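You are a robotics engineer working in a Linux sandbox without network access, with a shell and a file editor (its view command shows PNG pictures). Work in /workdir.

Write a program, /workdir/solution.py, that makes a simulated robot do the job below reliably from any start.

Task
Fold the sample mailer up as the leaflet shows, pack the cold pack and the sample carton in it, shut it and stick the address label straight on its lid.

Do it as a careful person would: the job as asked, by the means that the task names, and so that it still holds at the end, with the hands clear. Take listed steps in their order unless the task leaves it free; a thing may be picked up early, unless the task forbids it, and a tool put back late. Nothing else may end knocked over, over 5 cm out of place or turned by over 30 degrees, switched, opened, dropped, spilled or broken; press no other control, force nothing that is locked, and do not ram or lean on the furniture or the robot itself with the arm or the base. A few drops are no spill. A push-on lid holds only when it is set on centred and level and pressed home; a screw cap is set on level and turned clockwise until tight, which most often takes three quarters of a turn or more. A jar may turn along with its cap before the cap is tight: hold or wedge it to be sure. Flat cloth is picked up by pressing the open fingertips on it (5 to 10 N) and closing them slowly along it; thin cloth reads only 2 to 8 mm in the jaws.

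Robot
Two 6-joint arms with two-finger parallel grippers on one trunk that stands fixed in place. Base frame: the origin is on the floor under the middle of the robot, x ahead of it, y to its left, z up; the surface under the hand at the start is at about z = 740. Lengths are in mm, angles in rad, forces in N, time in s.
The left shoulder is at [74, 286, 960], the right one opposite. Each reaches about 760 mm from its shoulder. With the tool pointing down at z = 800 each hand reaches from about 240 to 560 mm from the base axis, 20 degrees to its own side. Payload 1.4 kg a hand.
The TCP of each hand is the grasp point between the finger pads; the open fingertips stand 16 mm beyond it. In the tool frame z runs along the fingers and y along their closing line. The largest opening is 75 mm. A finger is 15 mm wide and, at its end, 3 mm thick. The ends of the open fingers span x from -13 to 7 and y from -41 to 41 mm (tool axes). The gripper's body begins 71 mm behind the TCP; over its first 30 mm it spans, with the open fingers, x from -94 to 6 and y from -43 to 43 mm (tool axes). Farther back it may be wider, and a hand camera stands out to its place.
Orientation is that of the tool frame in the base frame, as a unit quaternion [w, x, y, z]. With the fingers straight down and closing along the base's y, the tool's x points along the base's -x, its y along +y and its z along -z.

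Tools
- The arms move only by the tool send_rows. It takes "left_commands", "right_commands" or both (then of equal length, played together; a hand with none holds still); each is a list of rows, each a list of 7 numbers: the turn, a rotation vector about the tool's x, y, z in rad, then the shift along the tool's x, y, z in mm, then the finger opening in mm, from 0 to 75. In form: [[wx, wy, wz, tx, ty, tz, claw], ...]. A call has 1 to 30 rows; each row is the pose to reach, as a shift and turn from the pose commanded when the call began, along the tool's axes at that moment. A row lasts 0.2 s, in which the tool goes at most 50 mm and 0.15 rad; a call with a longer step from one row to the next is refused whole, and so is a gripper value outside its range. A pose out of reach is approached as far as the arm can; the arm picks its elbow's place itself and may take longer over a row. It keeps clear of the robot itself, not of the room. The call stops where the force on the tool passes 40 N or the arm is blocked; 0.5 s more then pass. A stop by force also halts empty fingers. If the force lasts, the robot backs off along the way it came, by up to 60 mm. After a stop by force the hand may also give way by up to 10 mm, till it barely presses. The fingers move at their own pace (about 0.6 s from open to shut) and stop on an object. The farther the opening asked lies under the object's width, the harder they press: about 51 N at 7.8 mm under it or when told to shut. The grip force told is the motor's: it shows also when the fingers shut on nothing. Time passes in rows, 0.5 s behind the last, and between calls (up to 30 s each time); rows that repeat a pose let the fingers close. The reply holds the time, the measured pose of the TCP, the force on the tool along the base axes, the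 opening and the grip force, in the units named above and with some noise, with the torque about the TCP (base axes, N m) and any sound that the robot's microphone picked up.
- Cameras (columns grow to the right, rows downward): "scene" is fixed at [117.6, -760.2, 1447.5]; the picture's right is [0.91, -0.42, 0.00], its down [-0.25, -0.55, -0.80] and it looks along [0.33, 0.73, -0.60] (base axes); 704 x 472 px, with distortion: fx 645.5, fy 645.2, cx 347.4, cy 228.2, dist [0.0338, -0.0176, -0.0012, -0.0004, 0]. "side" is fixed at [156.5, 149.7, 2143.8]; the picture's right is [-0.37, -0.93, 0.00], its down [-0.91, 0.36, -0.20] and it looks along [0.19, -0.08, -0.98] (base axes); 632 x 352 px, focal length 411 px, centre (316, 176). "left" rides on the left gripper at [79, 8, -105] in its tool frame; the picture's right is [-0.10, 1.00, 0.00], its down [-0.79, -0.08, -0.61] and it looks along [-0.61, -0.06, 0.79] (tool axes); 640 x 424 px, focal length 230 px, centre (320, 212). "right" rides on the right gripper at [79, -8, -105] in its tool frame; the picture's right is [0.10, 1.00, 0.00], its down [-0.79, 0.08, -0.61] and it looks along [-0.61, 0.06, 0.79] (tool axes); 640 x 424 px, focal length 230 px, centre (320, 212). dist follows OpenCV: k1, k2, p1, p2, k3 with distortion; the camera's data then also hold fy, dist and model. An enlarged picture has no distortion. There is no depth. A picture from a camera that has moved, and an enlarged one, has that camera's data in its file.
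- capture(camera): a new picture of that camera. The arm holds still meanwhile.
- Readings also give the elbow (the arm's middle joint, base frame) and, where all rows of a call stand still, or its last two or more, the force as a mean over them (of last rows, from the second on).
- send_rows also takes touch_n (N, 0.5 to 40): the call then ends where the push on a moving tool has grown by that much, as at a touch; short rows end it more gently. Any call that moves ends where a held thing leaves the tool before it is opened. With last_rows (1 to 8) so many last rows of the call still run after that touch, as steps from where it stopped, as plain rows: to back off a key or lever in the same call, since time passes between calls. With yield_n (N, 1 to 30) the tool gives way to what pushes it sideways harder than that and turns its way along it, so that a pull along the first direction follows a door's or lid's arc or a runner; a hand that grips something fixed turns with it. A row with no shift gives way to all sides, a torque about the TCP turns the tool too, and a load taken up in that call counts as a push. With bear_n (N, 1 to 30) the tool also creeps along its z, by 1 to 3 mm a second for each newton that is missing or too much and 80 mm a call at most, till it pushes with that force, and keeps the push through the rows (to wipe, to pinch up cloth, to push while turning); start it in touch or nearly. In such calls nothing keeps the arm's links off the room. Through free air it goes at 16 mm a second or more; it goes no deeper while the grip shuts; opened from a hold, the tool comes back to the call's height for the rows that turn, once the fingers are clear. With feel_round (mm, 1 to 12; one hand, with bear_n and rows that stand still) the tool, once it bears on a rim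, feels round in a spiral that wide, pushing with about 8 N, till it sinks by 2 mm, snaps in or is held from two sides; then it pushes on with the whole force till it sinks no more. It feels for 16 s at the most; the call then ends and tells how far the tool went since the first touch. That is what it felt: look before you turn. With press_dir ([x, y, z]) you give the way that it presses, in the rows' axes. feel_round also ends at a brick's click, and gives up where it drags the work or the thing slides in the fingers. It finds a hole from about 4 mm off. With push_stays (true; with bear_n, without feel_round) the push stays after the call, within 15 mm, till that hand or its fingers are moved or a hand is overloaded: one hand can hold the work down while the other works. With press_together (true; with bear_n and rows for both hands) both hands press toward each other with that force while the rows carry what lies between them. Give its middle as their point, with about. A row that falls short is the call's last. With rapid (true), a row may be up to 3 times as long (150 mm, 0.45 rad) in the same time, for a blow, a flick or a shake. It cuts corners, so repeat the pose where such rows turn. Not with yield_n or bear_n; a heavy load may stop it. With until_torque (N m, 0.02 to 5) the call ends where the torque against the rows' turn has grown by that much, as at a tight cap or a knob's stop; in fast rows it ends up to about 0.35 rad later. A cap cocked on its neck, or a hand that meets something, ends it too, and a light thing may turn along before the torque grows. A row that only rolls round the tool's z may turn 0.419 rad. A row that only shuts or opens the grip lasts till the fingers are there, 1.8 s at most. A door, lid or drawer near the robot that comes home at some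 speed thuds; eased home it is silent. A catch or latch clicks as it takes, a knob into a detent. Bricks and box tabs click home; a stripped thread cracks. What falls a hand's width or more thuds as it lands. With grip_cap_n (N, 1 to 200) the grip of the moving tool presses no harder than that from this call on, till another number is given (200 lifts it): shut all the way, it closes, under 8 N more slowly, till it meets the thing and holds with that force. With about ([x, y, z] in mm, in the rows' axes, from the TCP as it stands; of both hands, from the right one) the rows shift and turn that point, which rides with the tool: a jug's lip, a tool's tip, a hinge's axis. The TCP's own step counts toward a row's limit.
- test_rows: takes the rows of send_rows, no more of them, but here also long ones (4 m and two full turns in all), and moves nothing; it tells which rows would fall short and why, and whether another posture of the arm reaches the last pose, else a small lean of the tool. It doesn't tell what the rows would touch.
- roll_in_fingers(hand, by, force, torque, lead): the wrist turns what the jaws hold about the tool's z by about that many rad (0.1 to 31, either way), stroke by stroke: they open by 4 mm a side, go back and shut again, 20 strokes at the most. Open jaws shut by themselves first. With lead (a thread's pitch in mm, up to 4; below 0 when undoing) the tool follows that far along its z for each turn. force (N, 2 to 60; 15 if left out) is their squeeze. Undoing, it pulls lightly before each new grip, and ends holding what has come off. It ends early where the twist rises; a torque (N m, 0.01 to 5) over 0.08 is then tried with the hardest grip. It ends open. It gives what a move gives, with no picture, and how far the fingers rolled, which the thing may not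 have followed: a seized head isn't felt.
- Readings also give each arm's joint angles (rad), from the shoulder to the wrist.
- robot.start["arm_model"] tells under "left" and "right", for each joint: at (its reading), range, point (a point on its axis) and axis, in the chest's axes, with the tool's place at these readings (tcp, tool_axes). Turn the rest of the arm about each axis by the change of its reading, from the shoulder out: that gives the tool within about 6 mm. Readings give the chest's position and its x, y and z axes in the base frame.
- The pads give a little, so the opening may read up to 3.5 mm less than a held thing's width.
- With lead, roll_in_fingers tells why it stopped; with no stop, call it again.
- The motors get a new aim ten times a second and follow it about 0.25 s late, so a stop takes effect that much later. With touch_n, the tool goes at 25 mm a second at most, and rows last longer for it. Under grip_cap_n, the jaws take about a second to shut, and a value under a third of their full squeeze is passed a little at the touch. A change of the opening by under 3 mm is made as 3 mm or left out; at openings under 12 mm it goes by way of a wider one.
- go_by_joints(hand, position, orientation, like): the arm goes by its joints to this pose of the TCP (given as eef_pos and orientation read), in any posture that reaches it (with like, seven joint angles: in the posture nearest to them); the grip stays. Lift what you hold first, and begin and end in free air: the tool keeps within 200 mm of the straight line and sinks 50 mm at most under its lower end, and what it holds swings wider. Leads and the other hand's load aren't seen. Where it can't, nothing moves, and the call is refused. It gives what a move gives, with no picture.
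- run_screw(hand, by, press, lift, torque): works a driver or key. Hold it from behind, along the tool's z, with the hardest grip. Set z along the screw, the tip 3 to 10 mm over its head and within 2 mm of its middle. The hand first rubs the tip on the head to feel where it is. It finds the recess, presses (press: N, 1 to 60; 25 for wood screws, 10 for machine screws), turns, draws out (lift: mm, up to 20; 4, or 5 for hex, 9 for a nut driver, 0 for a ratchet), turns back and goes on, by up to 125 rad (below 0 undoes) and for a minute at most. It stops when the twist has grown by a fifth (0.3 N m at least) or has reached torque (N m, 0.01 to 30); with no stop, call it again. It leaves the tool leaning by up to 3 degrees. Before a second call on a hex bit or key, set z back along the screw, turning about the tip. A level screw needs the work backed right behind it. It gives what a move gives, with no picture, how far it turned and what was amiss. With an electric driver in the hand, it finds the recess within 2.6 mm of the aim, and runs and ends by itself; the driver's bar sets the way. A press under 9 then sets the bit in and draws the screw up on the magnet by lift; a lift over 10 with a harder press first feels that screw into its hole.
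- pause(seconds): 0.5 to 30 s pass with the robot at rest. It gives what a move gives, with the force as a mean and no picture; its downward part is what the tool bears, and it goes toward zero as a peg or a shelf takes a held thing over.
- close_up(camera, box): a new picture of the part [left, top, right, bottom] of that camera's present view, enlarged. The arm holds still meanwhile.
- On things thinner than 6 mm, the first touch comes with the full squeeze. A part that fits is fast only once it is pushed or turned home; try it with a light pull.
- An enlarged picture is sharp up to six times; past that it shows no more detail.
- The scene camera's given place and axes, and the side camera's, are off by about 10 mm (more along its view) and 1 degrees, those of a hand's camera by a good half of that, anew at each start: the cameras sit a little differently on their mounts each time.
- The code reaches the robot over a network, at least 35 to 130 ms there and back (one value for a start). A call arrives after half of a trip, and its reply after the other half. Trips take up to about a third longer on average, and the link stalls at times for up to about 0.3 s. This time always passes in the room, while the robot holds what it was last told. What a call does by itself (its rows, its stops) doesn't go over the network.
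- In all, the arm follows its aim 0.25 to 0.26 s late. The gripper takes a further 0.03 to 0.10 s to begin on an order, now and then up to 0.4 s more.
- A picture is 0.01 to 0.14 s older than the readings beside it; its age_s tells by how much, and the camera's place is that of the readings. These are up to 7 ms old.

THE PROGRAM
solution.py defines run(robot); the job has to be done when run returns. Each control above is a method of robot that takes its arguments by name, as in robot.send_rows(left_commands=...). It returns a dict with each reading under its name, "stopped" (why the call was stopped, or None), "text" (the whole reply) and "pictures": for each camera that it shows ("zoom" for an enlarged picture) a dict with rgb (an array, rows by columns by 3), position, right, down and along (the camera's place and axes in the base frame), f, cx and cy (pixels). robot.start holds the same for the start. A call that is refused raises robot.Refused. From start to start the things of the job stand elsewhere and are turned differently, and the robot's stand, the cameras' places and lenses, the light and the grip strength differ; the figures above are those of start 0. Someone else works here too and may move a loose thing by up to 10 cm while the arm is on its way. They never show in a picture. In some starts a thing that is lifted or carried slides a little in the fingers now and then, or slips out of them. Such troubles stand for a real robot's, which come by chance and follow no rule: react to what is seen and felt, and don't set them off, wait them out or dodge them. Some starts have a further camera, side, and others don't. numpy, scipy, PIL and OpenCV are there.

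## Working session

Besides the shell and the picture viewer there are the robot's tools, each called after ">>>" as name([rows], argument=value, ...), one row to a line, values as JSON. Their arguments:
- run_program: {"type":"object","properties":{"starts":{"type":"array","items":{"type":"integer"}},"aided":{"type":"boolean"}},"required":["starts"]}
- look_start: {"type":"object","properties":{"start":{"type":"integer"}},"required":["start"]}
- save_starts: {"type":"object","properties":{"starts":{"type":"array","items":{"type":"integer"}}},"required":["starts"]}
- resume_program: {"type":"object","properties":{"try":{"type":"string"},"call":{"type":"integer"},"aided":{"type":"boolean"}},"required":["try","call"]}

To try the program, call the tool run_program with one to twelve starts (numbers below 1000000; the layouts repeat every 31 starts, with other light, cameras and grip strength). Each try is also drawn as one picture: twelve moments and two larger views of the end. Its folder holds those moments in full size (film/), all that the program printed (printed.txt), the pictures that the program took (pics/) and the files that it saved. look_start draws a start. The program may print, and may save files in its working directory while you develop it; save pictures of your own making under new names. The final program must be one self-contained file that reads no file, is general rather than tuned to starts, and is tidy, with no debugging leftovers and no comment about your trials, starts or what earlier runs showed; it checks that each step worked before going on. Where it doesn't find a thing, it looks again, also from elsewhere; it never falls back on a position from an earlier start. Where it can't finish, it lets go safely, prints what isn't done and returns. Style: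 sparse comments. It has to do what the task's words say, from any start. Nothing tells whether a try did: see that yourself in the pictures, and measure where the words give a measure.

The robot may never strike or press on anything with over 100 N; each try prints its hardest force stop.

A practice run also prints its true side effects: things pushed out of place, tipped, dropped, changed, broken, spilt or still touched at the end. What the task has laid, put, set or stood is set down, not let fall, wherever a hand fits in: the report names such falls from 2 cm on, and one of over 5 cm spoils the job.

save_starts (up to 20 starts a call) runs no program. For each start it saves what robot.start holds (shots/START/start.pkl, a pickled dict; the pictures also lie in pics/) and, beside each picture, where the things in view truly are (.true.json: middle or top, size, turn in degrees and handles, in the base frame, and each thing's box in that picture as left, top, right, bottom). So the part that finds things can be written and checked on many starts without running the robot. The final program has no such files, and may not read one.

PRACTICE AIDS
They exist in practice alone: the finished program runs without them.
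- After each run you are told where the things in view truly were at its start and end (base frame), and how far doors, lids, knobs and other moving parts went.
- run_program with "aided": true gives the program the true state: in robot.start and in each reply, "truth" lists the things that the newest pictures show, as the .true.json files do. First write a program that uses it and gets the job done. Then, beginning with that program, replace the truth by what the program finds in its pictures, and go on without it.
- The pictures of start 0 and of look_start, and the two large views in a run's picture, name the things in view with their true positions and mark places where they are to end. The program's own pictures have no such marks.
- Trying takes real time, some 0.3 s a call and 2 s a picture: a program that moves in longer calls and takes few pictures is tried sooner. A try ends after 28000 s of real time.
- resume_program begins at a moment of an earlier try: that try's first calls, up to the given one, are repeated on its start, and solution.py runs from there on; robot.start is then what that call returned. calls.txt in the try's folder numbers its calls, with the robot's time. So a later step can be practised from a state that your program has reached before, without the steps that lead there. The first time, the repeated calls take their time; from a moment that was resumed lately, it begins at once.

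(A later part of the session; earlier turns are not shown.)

```bash
cd /workdir && cat src/j_pack.py src/l_label.py
```

```text
# ---------------------------------------------------------------- packing

def sight_near(b, camera, name, near):
    view = b.rig.zoom(camera, tf(near, 1.9 * corners_of(name)))
    return view and sighting(view, name, near)


def holds(b, name):
    return abs(b.gap("left") - THINGS[name][2] + 1) < 5


def hover(b, name):
    """Brings the open hand over a thing, and gives the thing's pose; None if it is not there or has had to be slid."""
    for again in (False, True):
        before = b.things[name]
        find(b, name)
        easy, T = grasp(b.things[name], b.solids("left", name))
        if easy < 0:
            return slide(b, name, free_spot(b, name))
        b.travel("left", raised(T @ GRIP, 40), 75)
        b.rig.settle("left")
        seen = sight_near(b, "left", name, T)
        if seen is not None and np.linalg.norm((seen - T)[:3, 3]) < 13 and abs(wrap(yaw_of(seen) - yaw_of(T), 180)) < 6:
            return T
        if again and apart(before, b.things[name])[0] < 5:
            return T
    return None


def pick(b, name):
    """Takes a thing by its long sides; tells whether that has worked."""
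    T = hover(b, name)
    if T is None:
        return False
    b.rig.follow("left", [to(T @ GRIP, 8, hold=1)], free=True)
    b.rig.settle("left")
    b.rig.follow("left", [to(claw=0, hold=7)], grip_cap_n=8)
    if holds(b, name):
        b.rig.follow("left", [to(raised(T @ GRIP, 12), 6)], free=True)
        del b.room.blocks[name]
        return True
    b.rig.follow("left", [to(claw=75, hold=3), to(raised(T @ GRIP, 50), 12)])
    return False


def berth(name, packed):
    """Where in the mailer a thing is to lie: along its depth, beside what is in it or else on top of that."""
    _, length, width, height = THINGS[name]
    for x in (36, -30, -33, -36, -38, 38):
        place = flat(x, 2, 90, CARD + height)
        if Block(place, (length / 2, width / 2), 0).beside(packed).min(initial=99) > 6:
            return place
    return flat(np.clip(packed[:, 0].mean(), -30, 30), 2, 90, packed[:, 2].max() + height)


def laying(place, y=0, z=0):
    """The hand's pose with a thing over its place in the mailer, leaning clear of the side wall."""
    x = place[0, 3]
    lean = ry(-np.sign(x) * max(0, abs(x) - 22) * 0.8)
    return shift(0, y, z) @ about((x - 26 * np.sign(x), 0, place[2, 3] - 9), lean) @ place @ GRIP


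def reach_inside(b):
    for x in (36, -30):
        for z in (0, 90):
            b.travel("left", b.M @ laying(flat(x, 2, 90, 12), 0, z), 60)


def lying_inside(b, name, place):
    """Points round the lit part of the thing's top, in the mailer's frame, if it lies in there; else None."""
    colour, length, width, height = THINGS[name]
    b.look(["left"])
    b.approach("left", 75, tool((9, -25, 135), 0), to())
    top = shift(0, 0, place[2, 3] + height)
    view = b.rig.zoom("left", tf(b.M @ top, 1.9 * corners_of(name)))
    for outline in outlines(view, colour, b.M @ top, (-90, 90, -70, 70)):
        if cv2.contourArea(outline) > 0.3 * length * width and (abs(outline) < (86, 67)).all():
            return tf(top, np.pad(outline, ((0, 0), (0, 1))))
    return None


def put_down(b):
    """Lowers what the left hand holds until it meets something, and lets go of it."""
    T = b.rig.arms["left"].goal
    b.rig.follow("left", [to(raised(T, TABLE + 3 - T[2, 3]), 5, hold=2)], touch_n=12)
    b.rig.follow("left", [to(claw=75, hold=3), to(raised(b.rig.tip("left"), 50), 12)], grip_cap_n=200)


def slid_back(b, name):
    """How far the thing in the hand sticks out toward the camera, beyond where it was taken."""
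    colour, length, _, height = THINGS[name]
    view, grid = b.rig.look("left"), table_grid(-length / 2 - 28, -length / 2 - 3, -12, 12, 1, -height)
    shown = sample(view.mask(colour), view.project(tf(b.rig.tip("left") @ inv(GRIP), grid))).mean(0) > 0.6
    return 3 + len(shown) - shown.argmax() if shown.any() else 0


def bring_over(b, name, place):
    """Carries the thing in the hand to over its place; tells whether it and the mailer are both there."""
    load = tf(inv(GRIP), corners_of(name))
    for last in (False, False, True):
        there = b.carry("left", b.M @ laying(place, -4, 96 - place[2, 3]), load)
        if not holds(b, name):
            return False
        if there and (last or b.lies_still()):
            return True
        b.look(["right"])
        if b.off_site(45):
            return False
    return False


def lay_down(b, place, y):
    """Takes the thing in the hand along the floor up to the back wall, out of the tuck flap's way, and sets it down."""
    b.do("left", [to(laying(place, y, 6), 4), to(laying(place, y + 8, 6), 2, hold=1), to(laying(place, y + 8), 3),
                  to(force=-3 * UP, hold=1), to()])


def leave(b, name, place):
    opening = to(claw=THINGS[name][2] + 5, hold=3)
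    b.do("left", [opening, to(raised(b.goal("left"), 34), 8), to(laying(place, -12, 94), 20)], grip_cap_n=200)


def set_back(b, name, lies, place):
    """Takes hold of a thing that lies too near the front wall, and lays it down again."""
    b.approach("left", THINGS[name][2] + 10, laying(lies, 0, 96 - lies[2, 3]), to(laying(lies, 0, 30), 8))
    b.rig.settle("left")
    b.do("left", [to(laying(lies, 0, -1), 4, hold=1)])
    b.do("left", [to(claw=0, hold=7)], grip_cap_n=8)
    if holds(b, name):
        lay_down(b, place, 2)
    leave(b, name, place)


def pack(b, name, packed):
    """Lays a thing in the mailer; gives the points round its top."""
    place = berth(name, packed)
    for _ in range(6):
        fetch(b, 35)
        if not pick(b, name):
            continue
        taken = b.rig.arms["left"].goal
        if bring_over(b, name, place):
            y = 2 + slid_back(b, name)
            if b.do("left", [to(laying(place, y, 90 - place[2, 3]), 8), to(laying(place, y, 24), 8)], free=True):
                b.rig.settle("left", 1.5)
                lay_down(b, place, y)
            leave(b, name, place)
        elif holds(b, name):
            b.carry("left", taken, tf(inv(GRIP), corners_of(name)))
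            put_down(b)
            continue
        for last in (False, False, True):
            rim = lying_inside(b, name, place)
            if rim is None:
                break
            x, y, _ = (rim.min(0) + rim.max(0)) / 2
            if last or y > -1 or np.ptp(rim[:, 0]) > 66:
                return rim
            with contextlib.suppress(Miss):
                set_back(b, name, flat(x, max(-7, y - 2), 90, place[2, 3]), place)
    raise Trouble(f"the {name} could not be packed")


def pack_goods(b):
    packed = np.zeros((0, 3))
    for name in GOODS:
        packed = np.vstack([packed, pack(b, name, packed)])


# ---------------------------------------------------------------- the label

LABEL_PLACE = shift(15, 0, 65.5)
# Edges of the label, by the heading toward them, with the slopes at which it can be set down on each.
EDGES = {90: (24, 30), 0: (15, 20, 25), 180: (15, 20, 25)}


def label_grip(heading, roll, slope=0):
    """The hand's pose in the frame of the label: at the middle of its free edge or, from the side, at a corner."""
    c = np.cos(np.radians(heading))
    corner = (14 * c - 45 * np.sign(c), -10 - 9 * c * c if c * roll > 0 else -13, 0)
    return tool(corner if abs(c) > 0.4 else (0, -10, 0), heading, 90 - slope, roll)


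def edge_middle(edge, inset=0):
    return rz(edge)[:, 0] * (45 - inset, 22 - inset, 0)


def tilted_label(edge, slope, height=0):
    """The label's pose in the mailer's frame, with this edge over its place on the lid."""
    return raised(LABEL_PLACE, height) @ about(edge_middle(edge), rot(np.radians(slope) * np.cross(UP, rz(edge)[:, 0])))


def bedded(edge, slope, grip):
    """The hand's pose, a little open, once it has let the label down as far as the lower finger goes."""
    T = tilted_label(edge, slope) @ shift(0, 0, 6) @ grip
    low = tilted_label(edge, 5) @ grip
    return shift(*(low - tilted_label(edge, slope) @ grip)[:2, 3], LABEL_PLACE[2, 3] + 1 - tf(T, hull(12)[:24])[:, 2].min()) @ T


def drawn_out(low, pin, length=36, height=15):
    """Where the hand gets as it draws straight away from the pin."""
    return shift(*length * unit((low[:3, 3] - pin) * (1, 1, 0)) + height * UP) @ low


def comfort(easy):
    return min(0.5, easy, 3 * easy - 0.4) + 0.1 * easy


def takings(b):
    """The best ways to take the label, with the fingers as level as they can be: rating, hand, heading, roll, slope."""
    solids, options = [TABLETOP] + b.room.solids() + mailer_solids(b.M, b.angles), []
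    for hand in HANDS:
        for roll, headings in ((90, range(25, 181, 5)), (-90, range(-5, 156, 5))):
            for heading in headings:
                poses = {slope: b.things[LABEL] @ label_grip(heading, roll, slope) for slope in range(3, 34, 3)}
                rating, slope = best((comfort(ease(hand, [T, backed(T, 30)], solids, hull(30, 80))) - slope / 32, slope)
                                     for slope, T in poses.items())
                options.append((rating, hand, heading, roll, slope))
    return sorted(options, reverse=True)[:30]


def presses(point, edge, claw):
    """Ways to set the fingertips down on a point of the lid, side by side along an edge of the label: merit, pose, opening."""
    return [(-abs(tilt) / 300, tool(point, edge + flip, tilt) @ shift(-tilt / 6, 0, 0), claw)
            for tilt in (0, 12, -12, 24, -24, 36) for flip in (0, 180)]


def pins(edge, slope):
    """Ways to pin the label by the edge that it stands on."""
    label = tilted_label(edge, 10 if edge == 90 else slope)
    places = [tf(label, edge_middle(edge, 12) + (x, 0, 0)) for x in ((0, 28, -28) if edge == 90 else (0,))]
    return presses(places[0], edge, 44 if edge == 90 else 20) + [
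        (-0.1 - tilt / 400, tool(place, heading, tilt, roll) @ shift(-6, 0, 0), 0)
        for tilt in (20, 40) for roll in (0, 60, -60) for place in places for heading in range(0, 360, 30)]


def easiest(hand, M, options, solids):
    """The best of such ways with the mailer at M: rating, pose, opening."""
    found = -9, None, 0
    for merit, T, claw in options:
        if 1 + merit > found[0]:
            found = best([found, (merit + ease(hand, [M @ T, raised(M @ T, 40)], solids, hull(claw, 40)), M @ T, claw)])
    return found


def laying_room(arm, M, grip, edge, slope):
    """Boxes round the arm as it sets the label down and as it has drawn out."""
    out = drawn_out(bedded(edge, slope, grip), tf(LABEL_PLACE, edge_middle(edge, 12)))
    return [box for T in (tilted_label(edge, slope) @ grip, out) for box in arm.solids(arm.solve(M @ T), 12)]


def plan_label(b, M, ways):
    """How easily the label goes to the lid at M; the way to take it, the edge to set down and the slope for that."""
    solids, options, found = [TABLETOP] + b.room.solids() + mailer_solids(M, b.angles), [], (-99,)
    for taking, hand, heading, roll, slope in ways:
        grip = label_grip(heading, roll)
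        for edge in (edge for edge in EDGES if abs(edge - heading) < 65):
            for tilt in EDGES[edge]:
                above, low = M @ tilted_label(edge, tilt, 25) @ grip, M @ bedded(edge, tilt, grip)
                easy = min(ease(hand, [above, low], solids, hull(12, 80)), distances(tf(low, hull(12, 24)), solids) / 3)
                merit = -tilt / 200 - 0.1 * (edge == 90) - 0.4 * (tilt > 25)
                options.append((taking + comfort(easy) + merit, (hand, heading, roll, slope), edge, tilt))
    for rating, (hand, heading, roll, slope), edge, tilt in sorted(options, reverse=True)[:40]:
        if rating + comfort(0.6) > found[0]:
            beside = laying_room(b.rig.arms[hand], M, label_grip(heading, roll), edge, tilt)
            pinning = easiest(other(hand), M, pins(edge, tilt), solids + beside)[0]
            found = best([found, (rating + comfort(min(0.6, pinning - 0.2)), (hand, heading, roll, slope), edge, tilt)])
    return found


def pushed_on(M, hand, length):
    """Where the shut mailer gets when the hand pushes its own end of the front wall on by this length."""
    return M @ shift(0, length, 0) @ about((-62 * SIDE[hand], -60, 0), rz(-0.3 * length * SIDE[hand]))


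def turn_mailer(b, ways):
    """Turns the shut mailer toward the hand that is to lay the label, if that makes it easier; tells whether it has."""
    options = [(plan_label(b, b.M, ways)[0] + 0.15, None, 0)]
    for hand in HANDS:
        for pushes in ((30,), (60,), (60, 30), (60, 60)):
            M = functools.reduce(lambda M, length: pushed_on(M, hand, length), pushes, b.M)
            if distances(mailer_points(M, b.angles), b.room.solids()) > 25:
                options.append((plan_label(b, M, ways)[0] - sum(pushes) / 600, hand, pushes[0]))
    _, hand, length = best(options)
    if hand:
        start = tool((-62, -82, 35), 0, 35)
        b.approach(hand, 0, raised(start, 55), to(start, 10))
        b.do(hand, [to(shift(0, 18 + length, 0) @ start, 5, (0, 1, 0), hold=1), to(start, 12), to(raised(start, 55), 20)])
        b.M = pushed_on(b.M, hand, length)
        b.look(HANDS)
    return hand is not None


def peel_label(b, hand, heading, roll, slope):
    T = b.things[LABEL] @ label_grip(heading, roll, slope)
    b.travel(other(hand), park(other(hand)))
    b.travel(hand, backed(T, 32), 30)
    for goal in (backed(T, 32), T):
        b.rig.follow(hand, [to(goal, 6, hold=1)], free=True)
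        if apart(b.rig.tip(hand), goal)[0] > 12:
            b.rig.follow(hand, [to(raised(backed(T, 40), 30), 12)])
            b.look(HANDS)
            raise Miss(f"something is in the {hand} hand's way")
        b.rig.settle(hand, 1.5)
    b.rig.follow(hand, [to(claw=14, hold=2), to(claw=0, hold=5)])
    b.rig.follow(hand, [to(raised(T, 10), 2), to(raised(backed(T, 15), 45), 6)])


def drooping(grip, sag):
    """Points round the label as it hangs on both sides of the fingers; sag is that of an 80 mm length."""
    x, y = edge_points([rectangle(-45, 45, -22, 22)], 5)[0].T
    out = x - grip[0, 3]
    free = 45 - grip[0, 3] * np.sign(out)
    slope = sag * out * (6 * free ** 2 - 4 * free * abs(out) + out ** 2) / (3 * 80 ** 4)
    return np.c_[x - 0.57 * slope ** 2 * out, y, -slope * out]


def fit_held(view, tip, grip):
    """The hand's pose in the frame of the label that it holds, from the label's outline; None where that does not show."""
    T = tip @ inv(grip)
    scale = apart(T, view.pose)[0] / view.focal[0]
    disc = cv2.getStructuringElement(cv2.MORPH_ELLIPSE, (2 * int(5 / scale) + 1,) * 2)
    mask = cv2.morphologyEx(view.mask("white").astype(np.uint8), cv2.MORPH_CLOSE, disc)
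    field = scale * (cv2.distanceTransform(1 - mask, cv2.DIST_L2, 5) - cv2.distanceTransform(mask, cv2.DIST_L2, 5))

    def misses(v):
        return sample(field, view.project(tf(T @ flat(*v[:3], 0), drooping(grip, v[3]))))

    v, firmness = vec(0, 0, 0, 9), np.diag([0.05, 0.05, 0.1, 0.01])
    for reach in np.repeat((20, 10, 5, 2, 1), 4):
        r = misses(v)
        J = np.stack([misses(v + e) - misses(v - e) for e in np.eye(4) / 2], 1)
        w = 1 / (1 + (r / reach) ** 2) ** 2
        v -= np.linalg.solve(J.T @ (J * w[:, None]) + firmness, J.T @ (w * r) + firmness @ (v - (0, 0, 0, 9)))
    return inv(flat(*v[:3], 0)) @ grip if np.mean(abs(misses(v)) < 1) > 0.6 else None


def bring_label(b, hand, grip, above):
    """Carries the label to this pose over the lid; gives the grip as the other hand's camera shows it, else None."""
    for _ in range(3):
        if b.carry(hand, b.M @ above @ grip, tf(inv(grip), corners_of(LABEL)), 0) and b.lies_still():
            break
        b.rig.follow(hand, [to(raised(b.rig.arms[hand].goal, 30), 12)], free=True)
        b.look([other(hand)])
    for headings in ((15, 0, 30, 45), (-30, -15, -45)):
        b.lookout(other(hand), headings)
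        view = b.rig.zoom(other(hand), tf(b.rig.tip(hand) @ inv(grip), 1.9 * corners_of(LABEL)))
        seen = view and fit_held(view, b.rig.tip(hand), grip)
        if seen is not None:
            return seen
    return None


def press_label(b, hand, options, beside=()):
    """Sets the fingertips down on the label in the easiest of these ways; tells whether they bear on it."""
    rating, T, claw = easiest(hand, b.M, options, [*b.solids(hand), *beside])
    if rating < -0.4:
        return False
    b.travel(hand, raised(T, 35), claw)
    b.rig.follow(hand, [to(raised(T, 9), 8, hold=1)], free=True)
    b.rig.settle(hand, 2)
    return b.rig.follow(hand, [to(T, 2), to(force=-5 * UP, hold=1), to(force=-9 * UP, hold=2)])


def counter_turn(edge, grip):
    """On its long edge the label slews toward the fingers' heading as it is let down; this turn makes up for that."""
    heading = np.degrees(np.arctan2(grip[1, 2], grip[0, 2]))
    return about(LABEL_PLACE[:3, 3], rz(np.clip((85 - heading) / 20, -2, 2) if edge == 90 else 0))


def lay_label(b, hand, grip, edge, tilt):
    """Sets the label down on its edge, lets it down and draws the fingers out while the other hand pins it.

    Across its width the label is too stiff to be pinned before it is let down.
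    """
    M, touching, helper = b.M @ counter_turn(edge, grip), tilted_label(edge, tilt), other(hand)
    low = M @ bedded(edge, tilt, grip)
    bedding = [to(M @ touching @ shift(0, 0, 6) @ grip, 3, claw=12, hold=3), to(low, 2, hold=1)]
    b.rig.follow(hand, [to(M @ raised(touching, 17) @ grip, 4, hold=1)], free=True)
    b.rig.settle(hand, 1.5)
    b.rig.follow(hand, [to(M @ touching @ grip, 2, hold=1)])
    if edge == 90:
        b.rig.follow(hand, bedding)
    options, beside = pins(edge, tilt), laying_room(b.rig.arms[hand], M, grip, edge, tilt)
    while not press_label(b, helper, options, beside):
        b.rig.follow(helper, [to(raised(b.rig.tip(helper), 30), 12)])
        options = [option for option in options if option[2] == 0 and apart(b.M @ option[1], b.rig.tip(helper))[1] > 0.5]
        if easiest(helper, b.M, options, b.solids(helper))[0] < 0:
            raise Trouble("the label cannot be pinned down")
    if edge != 90:
        b.rig.follow(hand, bedding)
    b.rig.follow(helper, [to(raised(b.rig.arms[helper].goal, -4), 2, -9 * UP, hold=2)])
    pin = b.rig.tip(helper)[:3, 3]
    b.rig.follow(hand, [to(drawn_out(low, pin, 30, 0), 2, hold=1), to(drawn_out(low, pin), 8)])
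    b.lift_off(helper)
    for leaving in (helper, hand):
        b.travel(leaving, park(leaving))


def label_on_lid(b, hands):
    """The label's pose in the mailer's frame if it lies on the lid, else None."""
    b.look(hands)
    for hand in hands:
        for headings in ((15, 0, 30, 45), (-30, -15, -45)):
            b.lookout(hand, headings)
            seen = sight_near(b, hand, LABEL, b.M @ LABEL_PLACE)
            if seen is not None:
                return flat(*(inv(b.M) @ seen)[:2, 3], wrap(yaw_of(inv(b.M) @ seen), 180), LABEL_PLACE[2, 3])
    return None


def rub_label(b, hand, place):
    for y, claw in ((0, 0), (0, 36), (-12, 68), (12, 68)):
        press_label(b, hand, presses(tf(place, (0, y, 0.5)), 90, claw))
        b.lift_off(hand)


@insisting("the label did not come onto the lid")
def stick_label(b):
    for last in (False, False, True):
        find(b, LABEL)
        ways = takings(b)
        if last or not turn_mailer(b, ways):
            break
    _, (hand, heading, roll, slope), edge, tilt = plan_label(b, b.M, ways)
    peel_label(b, hand, heading, roll, slope)
    grip = label_grip(heading, roll)
    for first in (True, False, False):
        seen = bring_label(b, hand, grip, tilted_label(edge, tilt, 32))
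        if seen is None and not first:
            break
        grip = grip if seen is None else seen
        lay_label(b, hand, grip, edge, tilt)
        place = label_on_lid(b, [other(hand)])
        if place is not None:
            break
    b.travel(hand, park(hand))
    rub_label(b, other(hand), LABEL_PLACE if place is None else place)
    place = label_on_lid(b, HANDS)
    if place is not None and abs(yaw_of(place)) > 6:
        raise Trouble("the label does not lie straight on the lid")
    return place is not None
```

>>> run_program(starts=[200,201,202,203,204,205,206,207,208,209,210,211], aided=false)

```text
start 200: the program ran to its end; ended at 1352 s after 709 calls; force stops 0; side effects: none; picture: runs/122_start200/film.png
truly, at the start (base frame, mm): sample mailer middle [431.0, -21.0, 741.0], turned -107.0 degrees; cold pack middle [435.0, 339.0, 749.0], turned -26.0 degrees; sample mailer inside top [435.0, -22.0, 743.0], turned -107.0 degrees; sample carton middle [310.0, 442.0, 749.0], turned 87.0 degrees; address label middle [482.0, -318.0, 816.0], turned -96.0 degrees; sample mailer left front ear middle [379.0, 112.0, 741.0], turned to -0.0 degrees (shut 90.0, open 0.0); sample mailer left wall top middle [478.0, 127.0, 741.0], turned to 0.0 degrees (shut 90.0, open 0.0); sample mailer left inner wall middle [488.0, 159.0, 741.0], turned to 0.0 degrees (shut 90.0, open 0.0); sample mailer left outer wall middle [467.0, 93.0, 741.0], turned to -0.0 degrees (shut 90.0, open 0.0); sample mailer front wall middle [345.0, 6.0, 741.0], turned to 0.0 degrees (shut 90.0, open 0.0); sample mailer left back ear middle [550.0, 58.0, 741.0], turned to 0.0 degrees (shut 90.0, open 0.0); sample mailer right inner wall middle [374.0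, -201.0, 741.0], turned to 0.0 degrees (shut 90.0, open 0.0); label feeder middle [543.0, -325.0, 777.0], turned -96.0 degrees; sample mailer right front ear middle [313.0, -100.0, 741.0], turned to -0.0 degrees (shut 90.0, open 0.0); sample mailer back wall middle [518.0, -48.0, 741.0], turned to -0.0 degrees (shut 90.0, open 0.0); sample mailer right wall top middle [384.0, -169.0, 741.0], turned to 0.0 degrees (shut 90.0, open 0.0)
truly, at the end (base frame, mm): sample mailer middle [384.0, 81.0, 741.0], turned -80.0 degrees; cold pack middle [395.0, 46.0, 752.0], turned 9.0 degrees; sample mailer inside top [388.0, 82.0, 743.0], turned -80.0 degrees; sample carton middle [384.0, 112.0, 752.0], turned 9.0 degrees; address label middle [389.0, 66.0, 804.0], turned -79.0 degrees; sample mailer left wall top middle [369.0, 165.0, 805.0], turned to 89.1 degrees (shut 90.0, open 0.0); sample mailer left front ear middle [337.0, 159.0, 772.0], turned to 89.5 degrees (shut 90.0, open 0.0); sample mailer left outer wall middle [369.0, 168.0, 773.0], turned to 89.6 degrees (shut 90.0, open 0.0); sample mailer left inner wall middle [370.0, 161.0, 774.0], turned to 90.3 degrees (shut 90.0, open 0.0); sample mailer left lid wing middle [372.0, 152.0, 779.0], turned to 103.1 degrees (shut 90.0, open 0.0); sample mailer left back ear middle [401.0, 170.0, 771.0], turned to 89.5 degrees (shut 90.0, open 0.0); label feeder middle [543.0, -325.0, 777.0], turned -96.0 degrees; sample mailer lid middle [384.0, 81.0, 802.0], turned to 91.2 degrees (shut 90.0, open 0.0); sample mailer front wall middle [326.0, 71.0, 773.0], turned to 89.3 degrees (shut 90.0, open 0.0); sample mailer tuck flap middle [329.0, 71.0, 772.0], turned to 88.4 degrees (shut 90.0, open 0.0)
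truly, parts that move: sample mailer left front ear turns from 90 (shut) to 0 (open) degrees: -0 at the start, -0 to 172 on the way, 89.5 at the end; sample mailer left wall top turns from 90 (shut) to 0 (open) degrees: 0 at the start, 0 to 95.6 on the way, 89.1 at the end; sample mailer left inner wall turns from 90 (shut) to 0 (open) degrees: 0 at the start, 0 to 111.4 on the way, 90.3 at the end; sample mailer left outer wall turns from 90 (shut) to 0 (open) degrees: -0 at the start, -7.1 to 90.6 on the way, 89.6 at the end; sample mailer front wall turns from 90 (shut) to 0 (open) degrees: 0 at the start, 0 to 91.3 on the way, 89.3 at the end; sample mailer left back ear turns from 90 (shut) to 0 (open) degrees: 0 at the start, -34.3 to 172 on the way, 89.5 at the end; sample mailer right inner wall turns from 90 (shut) to 0 (open) degrees: 0 at the start, 0 to 108.7 on the way, 85.7 at the end; sample mailer right front ear turns from 90 (shut) to 0 (open) degrees: -0 at the start, -0 to 172 on the way, 89.5 at the end

start 201: the program ran to its end; ended at 1417 s after 729 calls; force stops 0; side effects: none; picture: runs/122_start201/film.png
truly, at the start (base frame, mm): sample mailer middle [431.0, 145.0, 741.0], turned 57.0 degrees; cold pack middle [545.0, 401.0, 749.0], turned -125.0 degrees; sample mailer inside top [427.0, 147.0, 743.0], turned 57.0 degrees; sample carton middle [315.0, 576.0, 749.0], turned 92.0 degrees; address label middle [417.0, -281.0, 816.0], turned -84.0 degrees; sample mailer left inner wall middle [329.0, -14.0, 741.0], turned to 0.0 degrees (shut 90.0, open 0.0); sample mailer left wall top middle [347.0, 15.0, 741.0], turned to 0.0 degrees (shut 90.0, open 0.0); sample mailer left outer wall middle [366.0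, 44.0, 741.0], turned to -0.0 degrees (shut 90.0, open 0.0); sample mailer left back ear middle [296.0, 99.0, 741.0], turned to 0.0 degrees (shut 90.0, open 0.0); sample mailer right lid wing middle [333.0, 327.0, 741.0], turned to 0.0 degrees (shut 90.0, open 0.0); sample mailer right back ear middle [416.0, 287.0, 741.0], turned to 0.0 degrees (shut 90.0, open 0.0); sample mailer lid middle [280.0, 242.0, 741.0], turned to -0.0 degrees (shut 90.0, open 0.0); sample mailer left lid wing middle [225.0, 158.0, 741.0], turned to 0.0 degrees (shut 90.0, open 0.0); sample mailer left front ear middle [446.0, 3.0, 741.0], turned to -0.0 degrees (shut 90.0, open 0.0); sample mailer back wall middle [355.0, 194.0, 741.0], turned to -0.0 degrees (shut 90.0, open 0.0); sample mailer tuck flap middle [208.0, 288.0, 741.0], turned to -0.0 degrees (shut 90.0, open 0.0)
truly, at the end (base frame, mm): sample mailer middle [397.0, 125.0, 741.0], turned -75.0 degrees; cold pack middle [408.0, 92.0, 752.0], turned -166.0 degrees; sample mailer inside top [401.0, 126.0, 743.0], turned -75.0 degrees; sample carton middle [393.0, 155.0, 752.0], turned 15.0 degrees; address label middle [398.0, 114.0, 804.0], turned -75.0 degrees; sample mailer left wall top middle [375.0, 207.0, 805.0], turned to 89.4 degrees (shut 90.0, open 0.0); sample mailer left front ear middle [343.0, 199.0, 772.0], turned to 89.5 degrees (shut 90.0, open 0.0); sample mailer left outer wall middle [374.0, 211.0, 773.0], turned to 89.6 degrees (shut 90.0, open 0.0); sample mailer left inner wall middle [376.0, 204.0, 774.0], turned to 89.9 degrees (shut 90.0, open 0.0); sample mailer left lid wing middle [379.0, 195.0, 779.0], turned to 103.2 degrees (shut 90.0, open 0.0); sample mailer left back ear middle [406.0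, 216.0, 771.0], turned to 89.5 degrees (shut 90.0, open 0.0); label feeder middle [478.0, -274.0, 777.0], turned -83.0 degrees; sample mailer lid middle [397.0, 125.0, 802.0], turned to 91.5 degrees (shut 90.0, open 0.0); sample mailer front wall middle [339.0, 110.0, 773.0], turned to 89.4 degrees (shut 90.0, open 0.0); sample mailer tuck flap middle [342.0, 110.0, 772.0], turned to 88.1 degrees (shut 90.0, open 0.0); sample mailer back wall middle [453.0, 140.0, 773.0], turned to 90.8 degrees (shut 90.0, open 0.0)
truly, parts that move: sample mailer left inner wall turns from 90 (shut) to 0 (open) degrees: 0 at the start, 0 to 110.7 on the way, 89.9 at the end; sample mailer left wall top turns from 90 (shut) to 0 (open) degrees: 0 at the start, 0 to 98.5 on the way, 89.4 at the end; sample mailer left outer wall turns from 90 (shut) to 0 (open) degrees: -0 at the start, -8.2 to 90.6 on the way, 89.6 at the end; sample mailer left back ear turns from 90 (shut) to 0 (open) degrees: 0 at the start, -28.2 to 172 on the way, 89.5 at the end; sample mailer right lid wing turns from 90 (shut) to 0 (open) degrees: 0 at the start, 0 to 149.1 on the way, 89.1 at the end; sample mailer right back ear turns from 90 (shut) to 0 (open) degrees: 0 at the start, -27.8 to 172 on the way, 89.5 at the end; sample mailer lid turns from 90 (shut) to 0 (open) degrees: -0 at the start, -3.3 to 91.5 on the way, 91.5 at the end; sample mailer left lid wing turns from 90 (shut) to 0 (open) degrees: 0 at the start, 0 to 172 on the way, 103.2 at the end

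start 202: the program ran to its end; ended at 1311 s after 681 calls; force stops 0; side effects: none; picture: runs/122_start202/film.png
truly, at the start (base frame, mm): sample mailer middle [441.0, 112.0, 741.0], turned -89.0 degrees; cold pack middle [543.0, 429.0, 749.0], turned 109.0 degrees; sample mailer inside top [445.0, 112.0, 743.0], turned -89.0 degrees; sample carton middle [361.0, 412.0, 749.0], turned 177.0 degrees; address label middle [485.0, -301.0, 816.0], turned -54.0 degrees; sample mailer right front ear middle [355.0, -1.0, 741.0], turned to -0.0 degrees (shut 90.0, open 0.0); sample mailer right wall top middle [445.0, -43.0, 741.0], turned to 0.0 degrees (shut 90.0, open 0.0); sample mailer front wall middle [351.0, 110.0, 741.0], turned to 0.0 degrees (shut 90.0, open 0.0); sample mailer right outer wall middle [444.0, -8.0, 741.0], turned to -0.0 degrees (shut 90.0, open 0.0); sample mailer right inner wall middle [446.0, -77.0, 741.0], turned to 0.0 degrees (shut 90.0, open 0.0); sample mailer left front ear middle [349.0, 221.0, 741.0], turned to -0.0 degrees (shut 90.0, open 0.0); sample mailer left wall top middle [437.0, 267.0, 741.0], turned to 0.0 degrees (shut 90.0, open 0.0); sample mailer left inner wall middle [437.0, 301.0, 741.0], turned to 0.0 degrees (shut 90.0, open 0.0); sample mailer left outer wall middle [438.0, 232.0, 741.0], turned to -0.0 degrees (shut 90.0, open 0.0); sample mailer right back ear middle [533.0, 3.0, 741.0], turned to 0.0 degrees (shut 90.0, open 0.0); sample mailer back wall middle [532.0, 114.0, 741.0], turned to -0.0 degrees (shut 90.0, open 0.0)
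truly, at the end (base frame, mm): sample mailer middle [394.0, 137.0, 741.0], turned -80.0 degrees; cold pack middle [405.0, 103.0, 752.0], turned -170.0 degrees; sample mailer inside top [398.0, 138.0, 743.0], turned -80.0 degrees; sample carton middle [397.0, 168.0, 752.0], turned -170.0 degrees; address label middle [391.0, 125.0, 804.0], turned -81.0 degrees; sample mailer left wall top middle [379.0, 221.0, 805.0], turned to 89.5 degrees (shut 90.0, open 0.0); sample mailer left front ear middle [347.0, 215.0, 772.0], turned to 89.5 degrees (shut 90.0, open 0.0); sample mailer left outer wall middle [378.0, 224.0, 773.0], turned to 89.6 degrees (shut 90.0, open 0.0); sample mailer left inner wall middle [380.0, 217.0, 774.0], turned to 89.8 degrees (shut 90.0, open 0.0); sample mailer left lid wing middle [382.0, 208.0, 779.0], turned to 103.1 degrees (shut 90.0, open 0.0); sample mailer left back ear middle [411.0, 227.0, 771.0], turned to 89.5 degrees (shut 90.0, open 0.0); sample mailer lid middle [395.0, 137.0, 802.0], turned to 91.5 degrees (shut 90.0, open 0.0); sample mailer front wall middle [336.0, 127.0, 773.0], turned to 89.4 degrees (shut 90.0, open 0.0); sample mailer tuck flap middle [339.0, 127.0, 772.0], turned to 88.1 degrees (shut 90.0, open 0.0); label feeder middle [534.0, -265.0, 777.0], turned -54.0 degrees; sample mailer back wall middle [452.0, 147.0, 773.0], turned to 90.8 degrees (shut 90.0, open 0.0)
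truly, parts that move: sample mailer right front ear turns from 90 (shut) to 0 (open) degrees: -0 at the start, -0 to 172 on the way, 89.6 at the end; sample mailer right wall top turns from 90 (shut) to 0 (open) degrees: 0 at the start, -0.3 to 99.5 on the way, 91.2 at the end; sample mailer front wall turns from 90 (shut) to 0 (open) degrees: 0 at the start, 0 to 91 on the way, 89.4 at the end; sample mailer right outer wall turns from 90 (shut) to 0 (open) degrees: -0 at the start, -0 to 90.5 on the way, 89.6 at the end; sample mailer right inner wall turns from 90 (shut) to 0 (open) degrees: 0 at the start, 0 to 107.9 on the way, 88.1 at the end; sample mailer left front ear turns from 90 (shut) to 0 (open) degrees: -0 at the start, -0 to 172 on the way, 89.5 at the end; sample mailer left wall top turns from 90 (shut) to 0 (open) degrees: 0 at the start, 0 to 98.6 on the way, 89.5 at the end; sample mailer left inner wall turns from 90 (shut) to 0 (open) degrees: 0 at the start, 0 to 110.4 on the way, 89.8 at the end

start 203: the program ran to its end; ended at 1381 s after 724 calls; force stops 0; side effects: none; picture: runs/122_start203/film.png
truly, at the start (base frame, mm): sample mailer middle [529.0, -86.0, 741.0], turned 124.0 degrees; cold pack middle [520.0, 342.0, 749.0], turned 24.0 degrees; sample mailer inside top [526.0, -88.0, 743.0], turned 124.0 degrees; sample carton middle [360.0, 310.0, 749.0], turned 62.0 degrees; address label middle [546.0, -391.0, 816.0], turned -74.0 degrees; sample mailer right lid wing middle [324.0, -102.0, 741.0], turned to 0.0 degrees (shut 90.0, open 0.0); sample mailer lid middle [380.0, -185.0, 741.0], turned to -0.0 degrees (shut 90.0, open 0.0); sample mailer tuck flap middle [309.0, -233.0, 741.0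], turned to -0.0 degrees (shut 90.0, open 0.0); sample mailer right back ear middle [393.0, -43.0, 741.0], turned to 0.0 degrees (shut 90.0, open 0.0); sample mailer right inner wall middle [424.0, 71.0, 741.0], turned to 0.0 degrees (shut 90.0, open 0.0); sample mailer back wall middle [454.0, -136.0, 741.0], turned to -0.0 degrees (shut 90.0, open 0.0); sample mailer right wall top middle [443.0, 43.0, 741.0], turned to 0.0 degrees (shut 90.0, open 0.0); sample mailer right outer wall middle [463.0, 14.0, 741.0], turned to -0.0 degrees (shut 90.0, open 0.0); sample mailer left lid wing middle [435.0, -269.0, 741.0], turned to 0.0 degrees (shut 90.0, open 0.0); sample mailer right front ear middle [542.0, 56.0, 741.0], turned to -0.0 degrees (shut 90.0, open 0.0); sample mailer left back ear middle [517.0, -228.0, 741.0], turned to 0.0 degrees (shut 90.0, open 0.0)
truly, at the end (base frame, mm): sample mailer middle [378.0, 76.0, 741.0], turned -78.0 degrees; cold pack middle [391.0, 42.0, 752.0], turned 11.0 degrees; sample mailer inside top [382.0, 77.0, 743.0], turned -78.0 degrees; sample carton middle [377.0, 108.0, 752.0], turned 12.0 degrees; address label middle [379.0, 57.0, 804.0], turned -80.0 degrees; sample mailer left wall top middle [360.0, 159.0, 805.0], turned to 89.0 degrees (shut 90.0, open 0.0); sample mailer left front ear middle [327.0, 152.0, 772.0], turned to 89.5 degrees (shut 90.0, open 0.0); sample mailer left outer wall middle [359.0, 162.0, 773.0], turned to 89.6 degrees (shut 90.0, open 0.0); sample mailer left inner wall middle [361.0, 155.0, 774.0], turned to 90.3 degrees (shut 90.0, open 0.0); sample mailer left back ear middle [391.0, 166.0, 771.0], turned to 89.5 degrees (shut 90.0, open 0.0); sample mailer left lid wing middle [363.0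, 146.0, 779.0], turned to 103.1 degrees (shut 90.0, open 0.0); label feeder middle [605.0, -374.0, 777.0], turned -74.0 degrees
truly, parts that move: sample mailer right lid wing turns from 90 (shut) to 0 (open) degrees: 0 at the start, 0 to 150.9 on the way, 89.1 at the end; sample mailer lid turns from 90 (shut) to 0 (open) degrees: -0 at the start, -4.4 to 91.2 on the way, 91.2 at the end; sample mailer tuck flap turns from 90 (shut) to 0 (open) degrees: -0 at the start, -0 to 133.1 on the way, 88.4 at the end; sample mailer right back ear turns from 90 (shut) to 0 (open) degrees: 0 at the start, -39.9 to 172 on the way, 89.5 at the end; sample mailer right inner wall turns from 90 (shut) to 0 (open) degrees: 0 at the start, 0 to 109.8 on the way, 90.2 at the end; sample mailer back wall turns from 90 (shut) to 0 (open) degrees: -0 at the start, -4.5 to 150.9 on the way, 91.1 at the end; sample mailer right wall top turns from 90 (shut) to 0 (open) degrees: 0 at the start, -0.3 to 99.4 on the way, 89.2 at the end; sample mailer right outer wall turns from 90 (shut) to 0 (open) degrees: -0 at the start, -0 to 90.5 on the way, 89.6 at the end

start 204: the program ran to its end; ended at 1304 s after 688 calls; force stops 0; side effects: none; picture: runs/122_start204/film.png
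truly, at the start (base frame, mm): sample mailer middle [376.0, 134.0, 741.0], turned -76.0 degrees; cold pack middle [595.0, 405.0, 749.0], turned 60.0 degrees; sample mailer inside top [380.0, 135.0, 743.0], turned -76.0 degrees; sample carton middle [470.0, 386.0, 749.0], turned 141.0 degrees; address label middle [495.0, -149.0, 816.0], turned -103.0 degrees; sample mailer right front ear middle [316.0, 5.0, 741.0], turned to -0.0 degrees (shut 90.0, open 0.0); sample mailer front wall middle [289.0, 112.0, 741.0], turned to 0.0 degrees (shut 90.0, open 0.0); sample mailer right outer wall middle [405.0, 17.0, 741.0], turned to -0.0 degrees (shut 90.0, open 0.0); sample mailer right wall top middle [413.0, -17.0, 741.0], turned to 0.0 degrees (shut 90.0, open 0.0); sample mailer right inner wall middle [421.0, -50.0, 741.0], turned to 0.0 degrees (shut 90.0, open 0.0); sample mailer right back ear middle [489.0, 47.0, 741.0], turned to 0.0 degrees (shut 90.0, open 0.0); sample mailer left front ear middle [263.0, 221.0, 741.0], turned to -0.0 degrees (shut 90.0, open 0.0); sample mailer back wall middle [464.0, 155.0, 741.0], turned to -0.0 degrees (shut 90.0, open 0.0); sample mailer left outer wall middle [348.0, 250.0, 741.0], turned to -0.0 degrees (shut 90.0, open 0.0); sample mailer left inner wall middle [332.0, 317.0, 741.0], turned to 0.0 degrees (shut 90.0, open 0.0); label feeder middle [555.0, -162.0, 777.0], turned -103.0 degrees
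truly, at the end (base frame, mm): sample mailer middle [359.0, 65.0, 741.0], turned -92.0 degrees; cold pack middle [359.0, 31.0, 752.0], turned -3.0 degrees; sample mailer inside top [363.0, 65.0, 743.0], turned -92.0 degrees; sample carton middle [365.0, 95.0, 752.0], turned 177.0 degrees; address label middle [358.0, 54.0, 804.0], turned -93.0 degrees; sample mailer left wall top middle [362.0, 151.0, 805.0], turned to 89.0 degrees (shut 90.0, open 0.0); sample mailer left front ear middle [329.0, 152.0, 772.0], turned to 89.5 degrees (shut 90.0, open 0.0); sample mailer left outer wall middle [362.0, 154.0, 773.0], turned to 89.6 degrees (shut 90.0, open 0.0); sample mailer left inner wall middle [362.0, 147.0, 774.0], turned to 90.4 degrees (shut 90.0, open 0.0); sample mailer left lid wing middle [362.0, 137.0, 779.0], turned to 103.1 degrees (shut 90.0, open 0.0); sample mailer left back ear middle [394.0, 149.0, 771.0], turned to 89.5 degrees (shut 90.0, open 0.0); sample mailer front wall middle [299.0, 67.0, 773.0], turned to 89.4 degrees (shut 90.0, open 0.0); sample mailer tuck flap middle [302.0, 67.0, 772.0], turned to 88.3 degrees (shut 90.0, open 0.0); sample mailer lid middle [359.0, 65.0, 802.0], turned to 91.3 degrees (shut 90.0, open 0.0)
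truly, parts that move: sample mailer right front ear turns from 90 (shut) to 0 (open) degrees: -0 at the start, -0 to 172 on the way, 89.5 at the end; sample mailer front wall turns from 90 (shut) to 0 (open) degrees: 0 at the start, 0 to 92.2 on the way, 89.4 at the end; sample mailer right outer wall turns from 90 (shut) to 0 (open) degrees: -0 at the start, -0 to 90.5 on the way, 89.6 at the end; sample mailer right wall top turns from 90 (shut) to 0 (open) degrees: 0 at the start, -0.2 to 99.5 on the way, 89 at the end; sample mailer right inner wall turns from 90 (shut) to 0 (open) degrees: 0 at the start, 0 to 110 on the way, 90.3 at the end; sample mailer right back ear turns from 90 (shut) to 0 (open) degrees: 0 at the start, -27.8 to 172 on the way, 89.5 at the end; sample mailer left front ear turns from 90 (shut) to 0 (open) degrees: -0 at the start, -0 to 172 on the way, 89.5 at the end; sample mailer back wall turns from 90 (shut) to 0 (open) degrees: -0 at the start, -2.3 to 147.6 on the way, 91 at the end

start 205: the program ran to its end; ended at 1416 s after 731 calls; force stops 0; side effects: none; picture: runs/122_start205/film.png
truly, at the start (base frame, mm): sample mailer middle [343.0, -11.0, 741.0], turned -109.0 degrees; cold pack middle [437.0, 291.0, 749.0], turned -127.0 degrees; sample mailer inside top [347.0, -12.0, 743.0], turned -109.0 degrees; sample carton middle [303.0, 308.0, 749.0], turned 133.0 degrees; address label middle [387.0, -309.0, 816.0], turned -122.0 degrees; sample mailer right outer wall middle [304.0, -124.0, 741.0], turned to -0.0 degrees (shut 90.0, open 0.0); sample mailer right wall top middle [293.0, -157.0, 741.0], turned to 0.0 degrees (shut 90.0, open 0.0); sample mailer right back ear middle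 [391.0, -145.0, 741.0], turned to 0.0 degrees (shut 90.0, open 0.0); sample mailer right front ear middle [223.0, -87.0, 741.0], turned to -0.0 degrees (shut 90.0, open 0.0); sample mailer right inner wall middle [282.0, -190.0, 741.0], turned to 0.0 degrees (shut 90.0, open 0.0); sample mailer back wall middle [429.0, -40.0, 741.0], turned to -0.0 degrees (shut 90.0, open 0.0); sample mailer front wall middle [257.0, 18.0, 741.0], turned to 0.0 degrees (shut 90.0, open 0.0); sample mailer right lid wing middle [481.0, -164.0, 741.0], turned to 0.0 degrees (shut 90.0, open 0.0); sample mailer lid middle [513.0, -68.0, 741.0], turned to -0.0 degrees (shut 90.0, open 0.0); sample mailer left outer wall middle [381.0, 103.0, 741.0], turned to -0.0 degrees (shut 90.0, open 0.0); sample mailer left back ear middle [463.0, 66.0, 741.0], turned to 0.0 degrees (shut 90.0, open 0.0)
truly, at the end (base frame, mm): sample mailer middle [397.0, 115.0, 741.0], turned -76.0 degrees; cold pack middle [409.0, 82.0, 752.0], turned -167.0 degrees; sample mailer inside top [401.0, 116.0, 743.0], turned -76.0 degrees; sample carton middle [397.0, 145.0, 752.0], turned -166.0 degrees; address label middle [397.0, 103.0, 804.0], turned -78.0 degrees; label feeder middle [439.0, -341.0, 777.0], turned -122.0 degrees; sample mailer left wall top middle [376.0, 197.0, 805.0], turned to 89.0 degrees (shut 90.0, open 0.0); sample mailer left front ear middle [344.0, 189.0, 772.0], turned to 89.5 degrees (shut 90.0, open 0.0); sample mailer left outer wall middle [376.0, 201.0, 773.0], turned to 89.6 degrees (shut 90.0, open 0.0); sample mailer left inner wall middle [377.0, 194.0, 774.0], turned to 90.3 degrees (shut 90.0, open 0.0); sample mailer left lid wing middle [381.0, 184.0, 779.0],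 turned to 103.1 degrees (shut 90.0, open 0.0); sample mailer left back ear middle [408.0, 205.0, 771.0], turned to 89.5 degrees (shut 90.0, open 0.0); sample mailer lid middle [397.0, 115.0, 802.0], turned to 91.4 degrees (shut 90.0, open 0.0); sample mailer front wall middle [339.0, 100.0, 773.0], turned to 89.4 degrees (shut 90.0, open 0.0); sample mailer tuck flap middle [342.0, 101.0, 772.0], turned to 88.2 degrees (shut 90.0, open 0.0); sample mailer back wall middle [454.0, 129.0, 773.0], turned to 90.9 degrees (shut 90.0, open 0.0)
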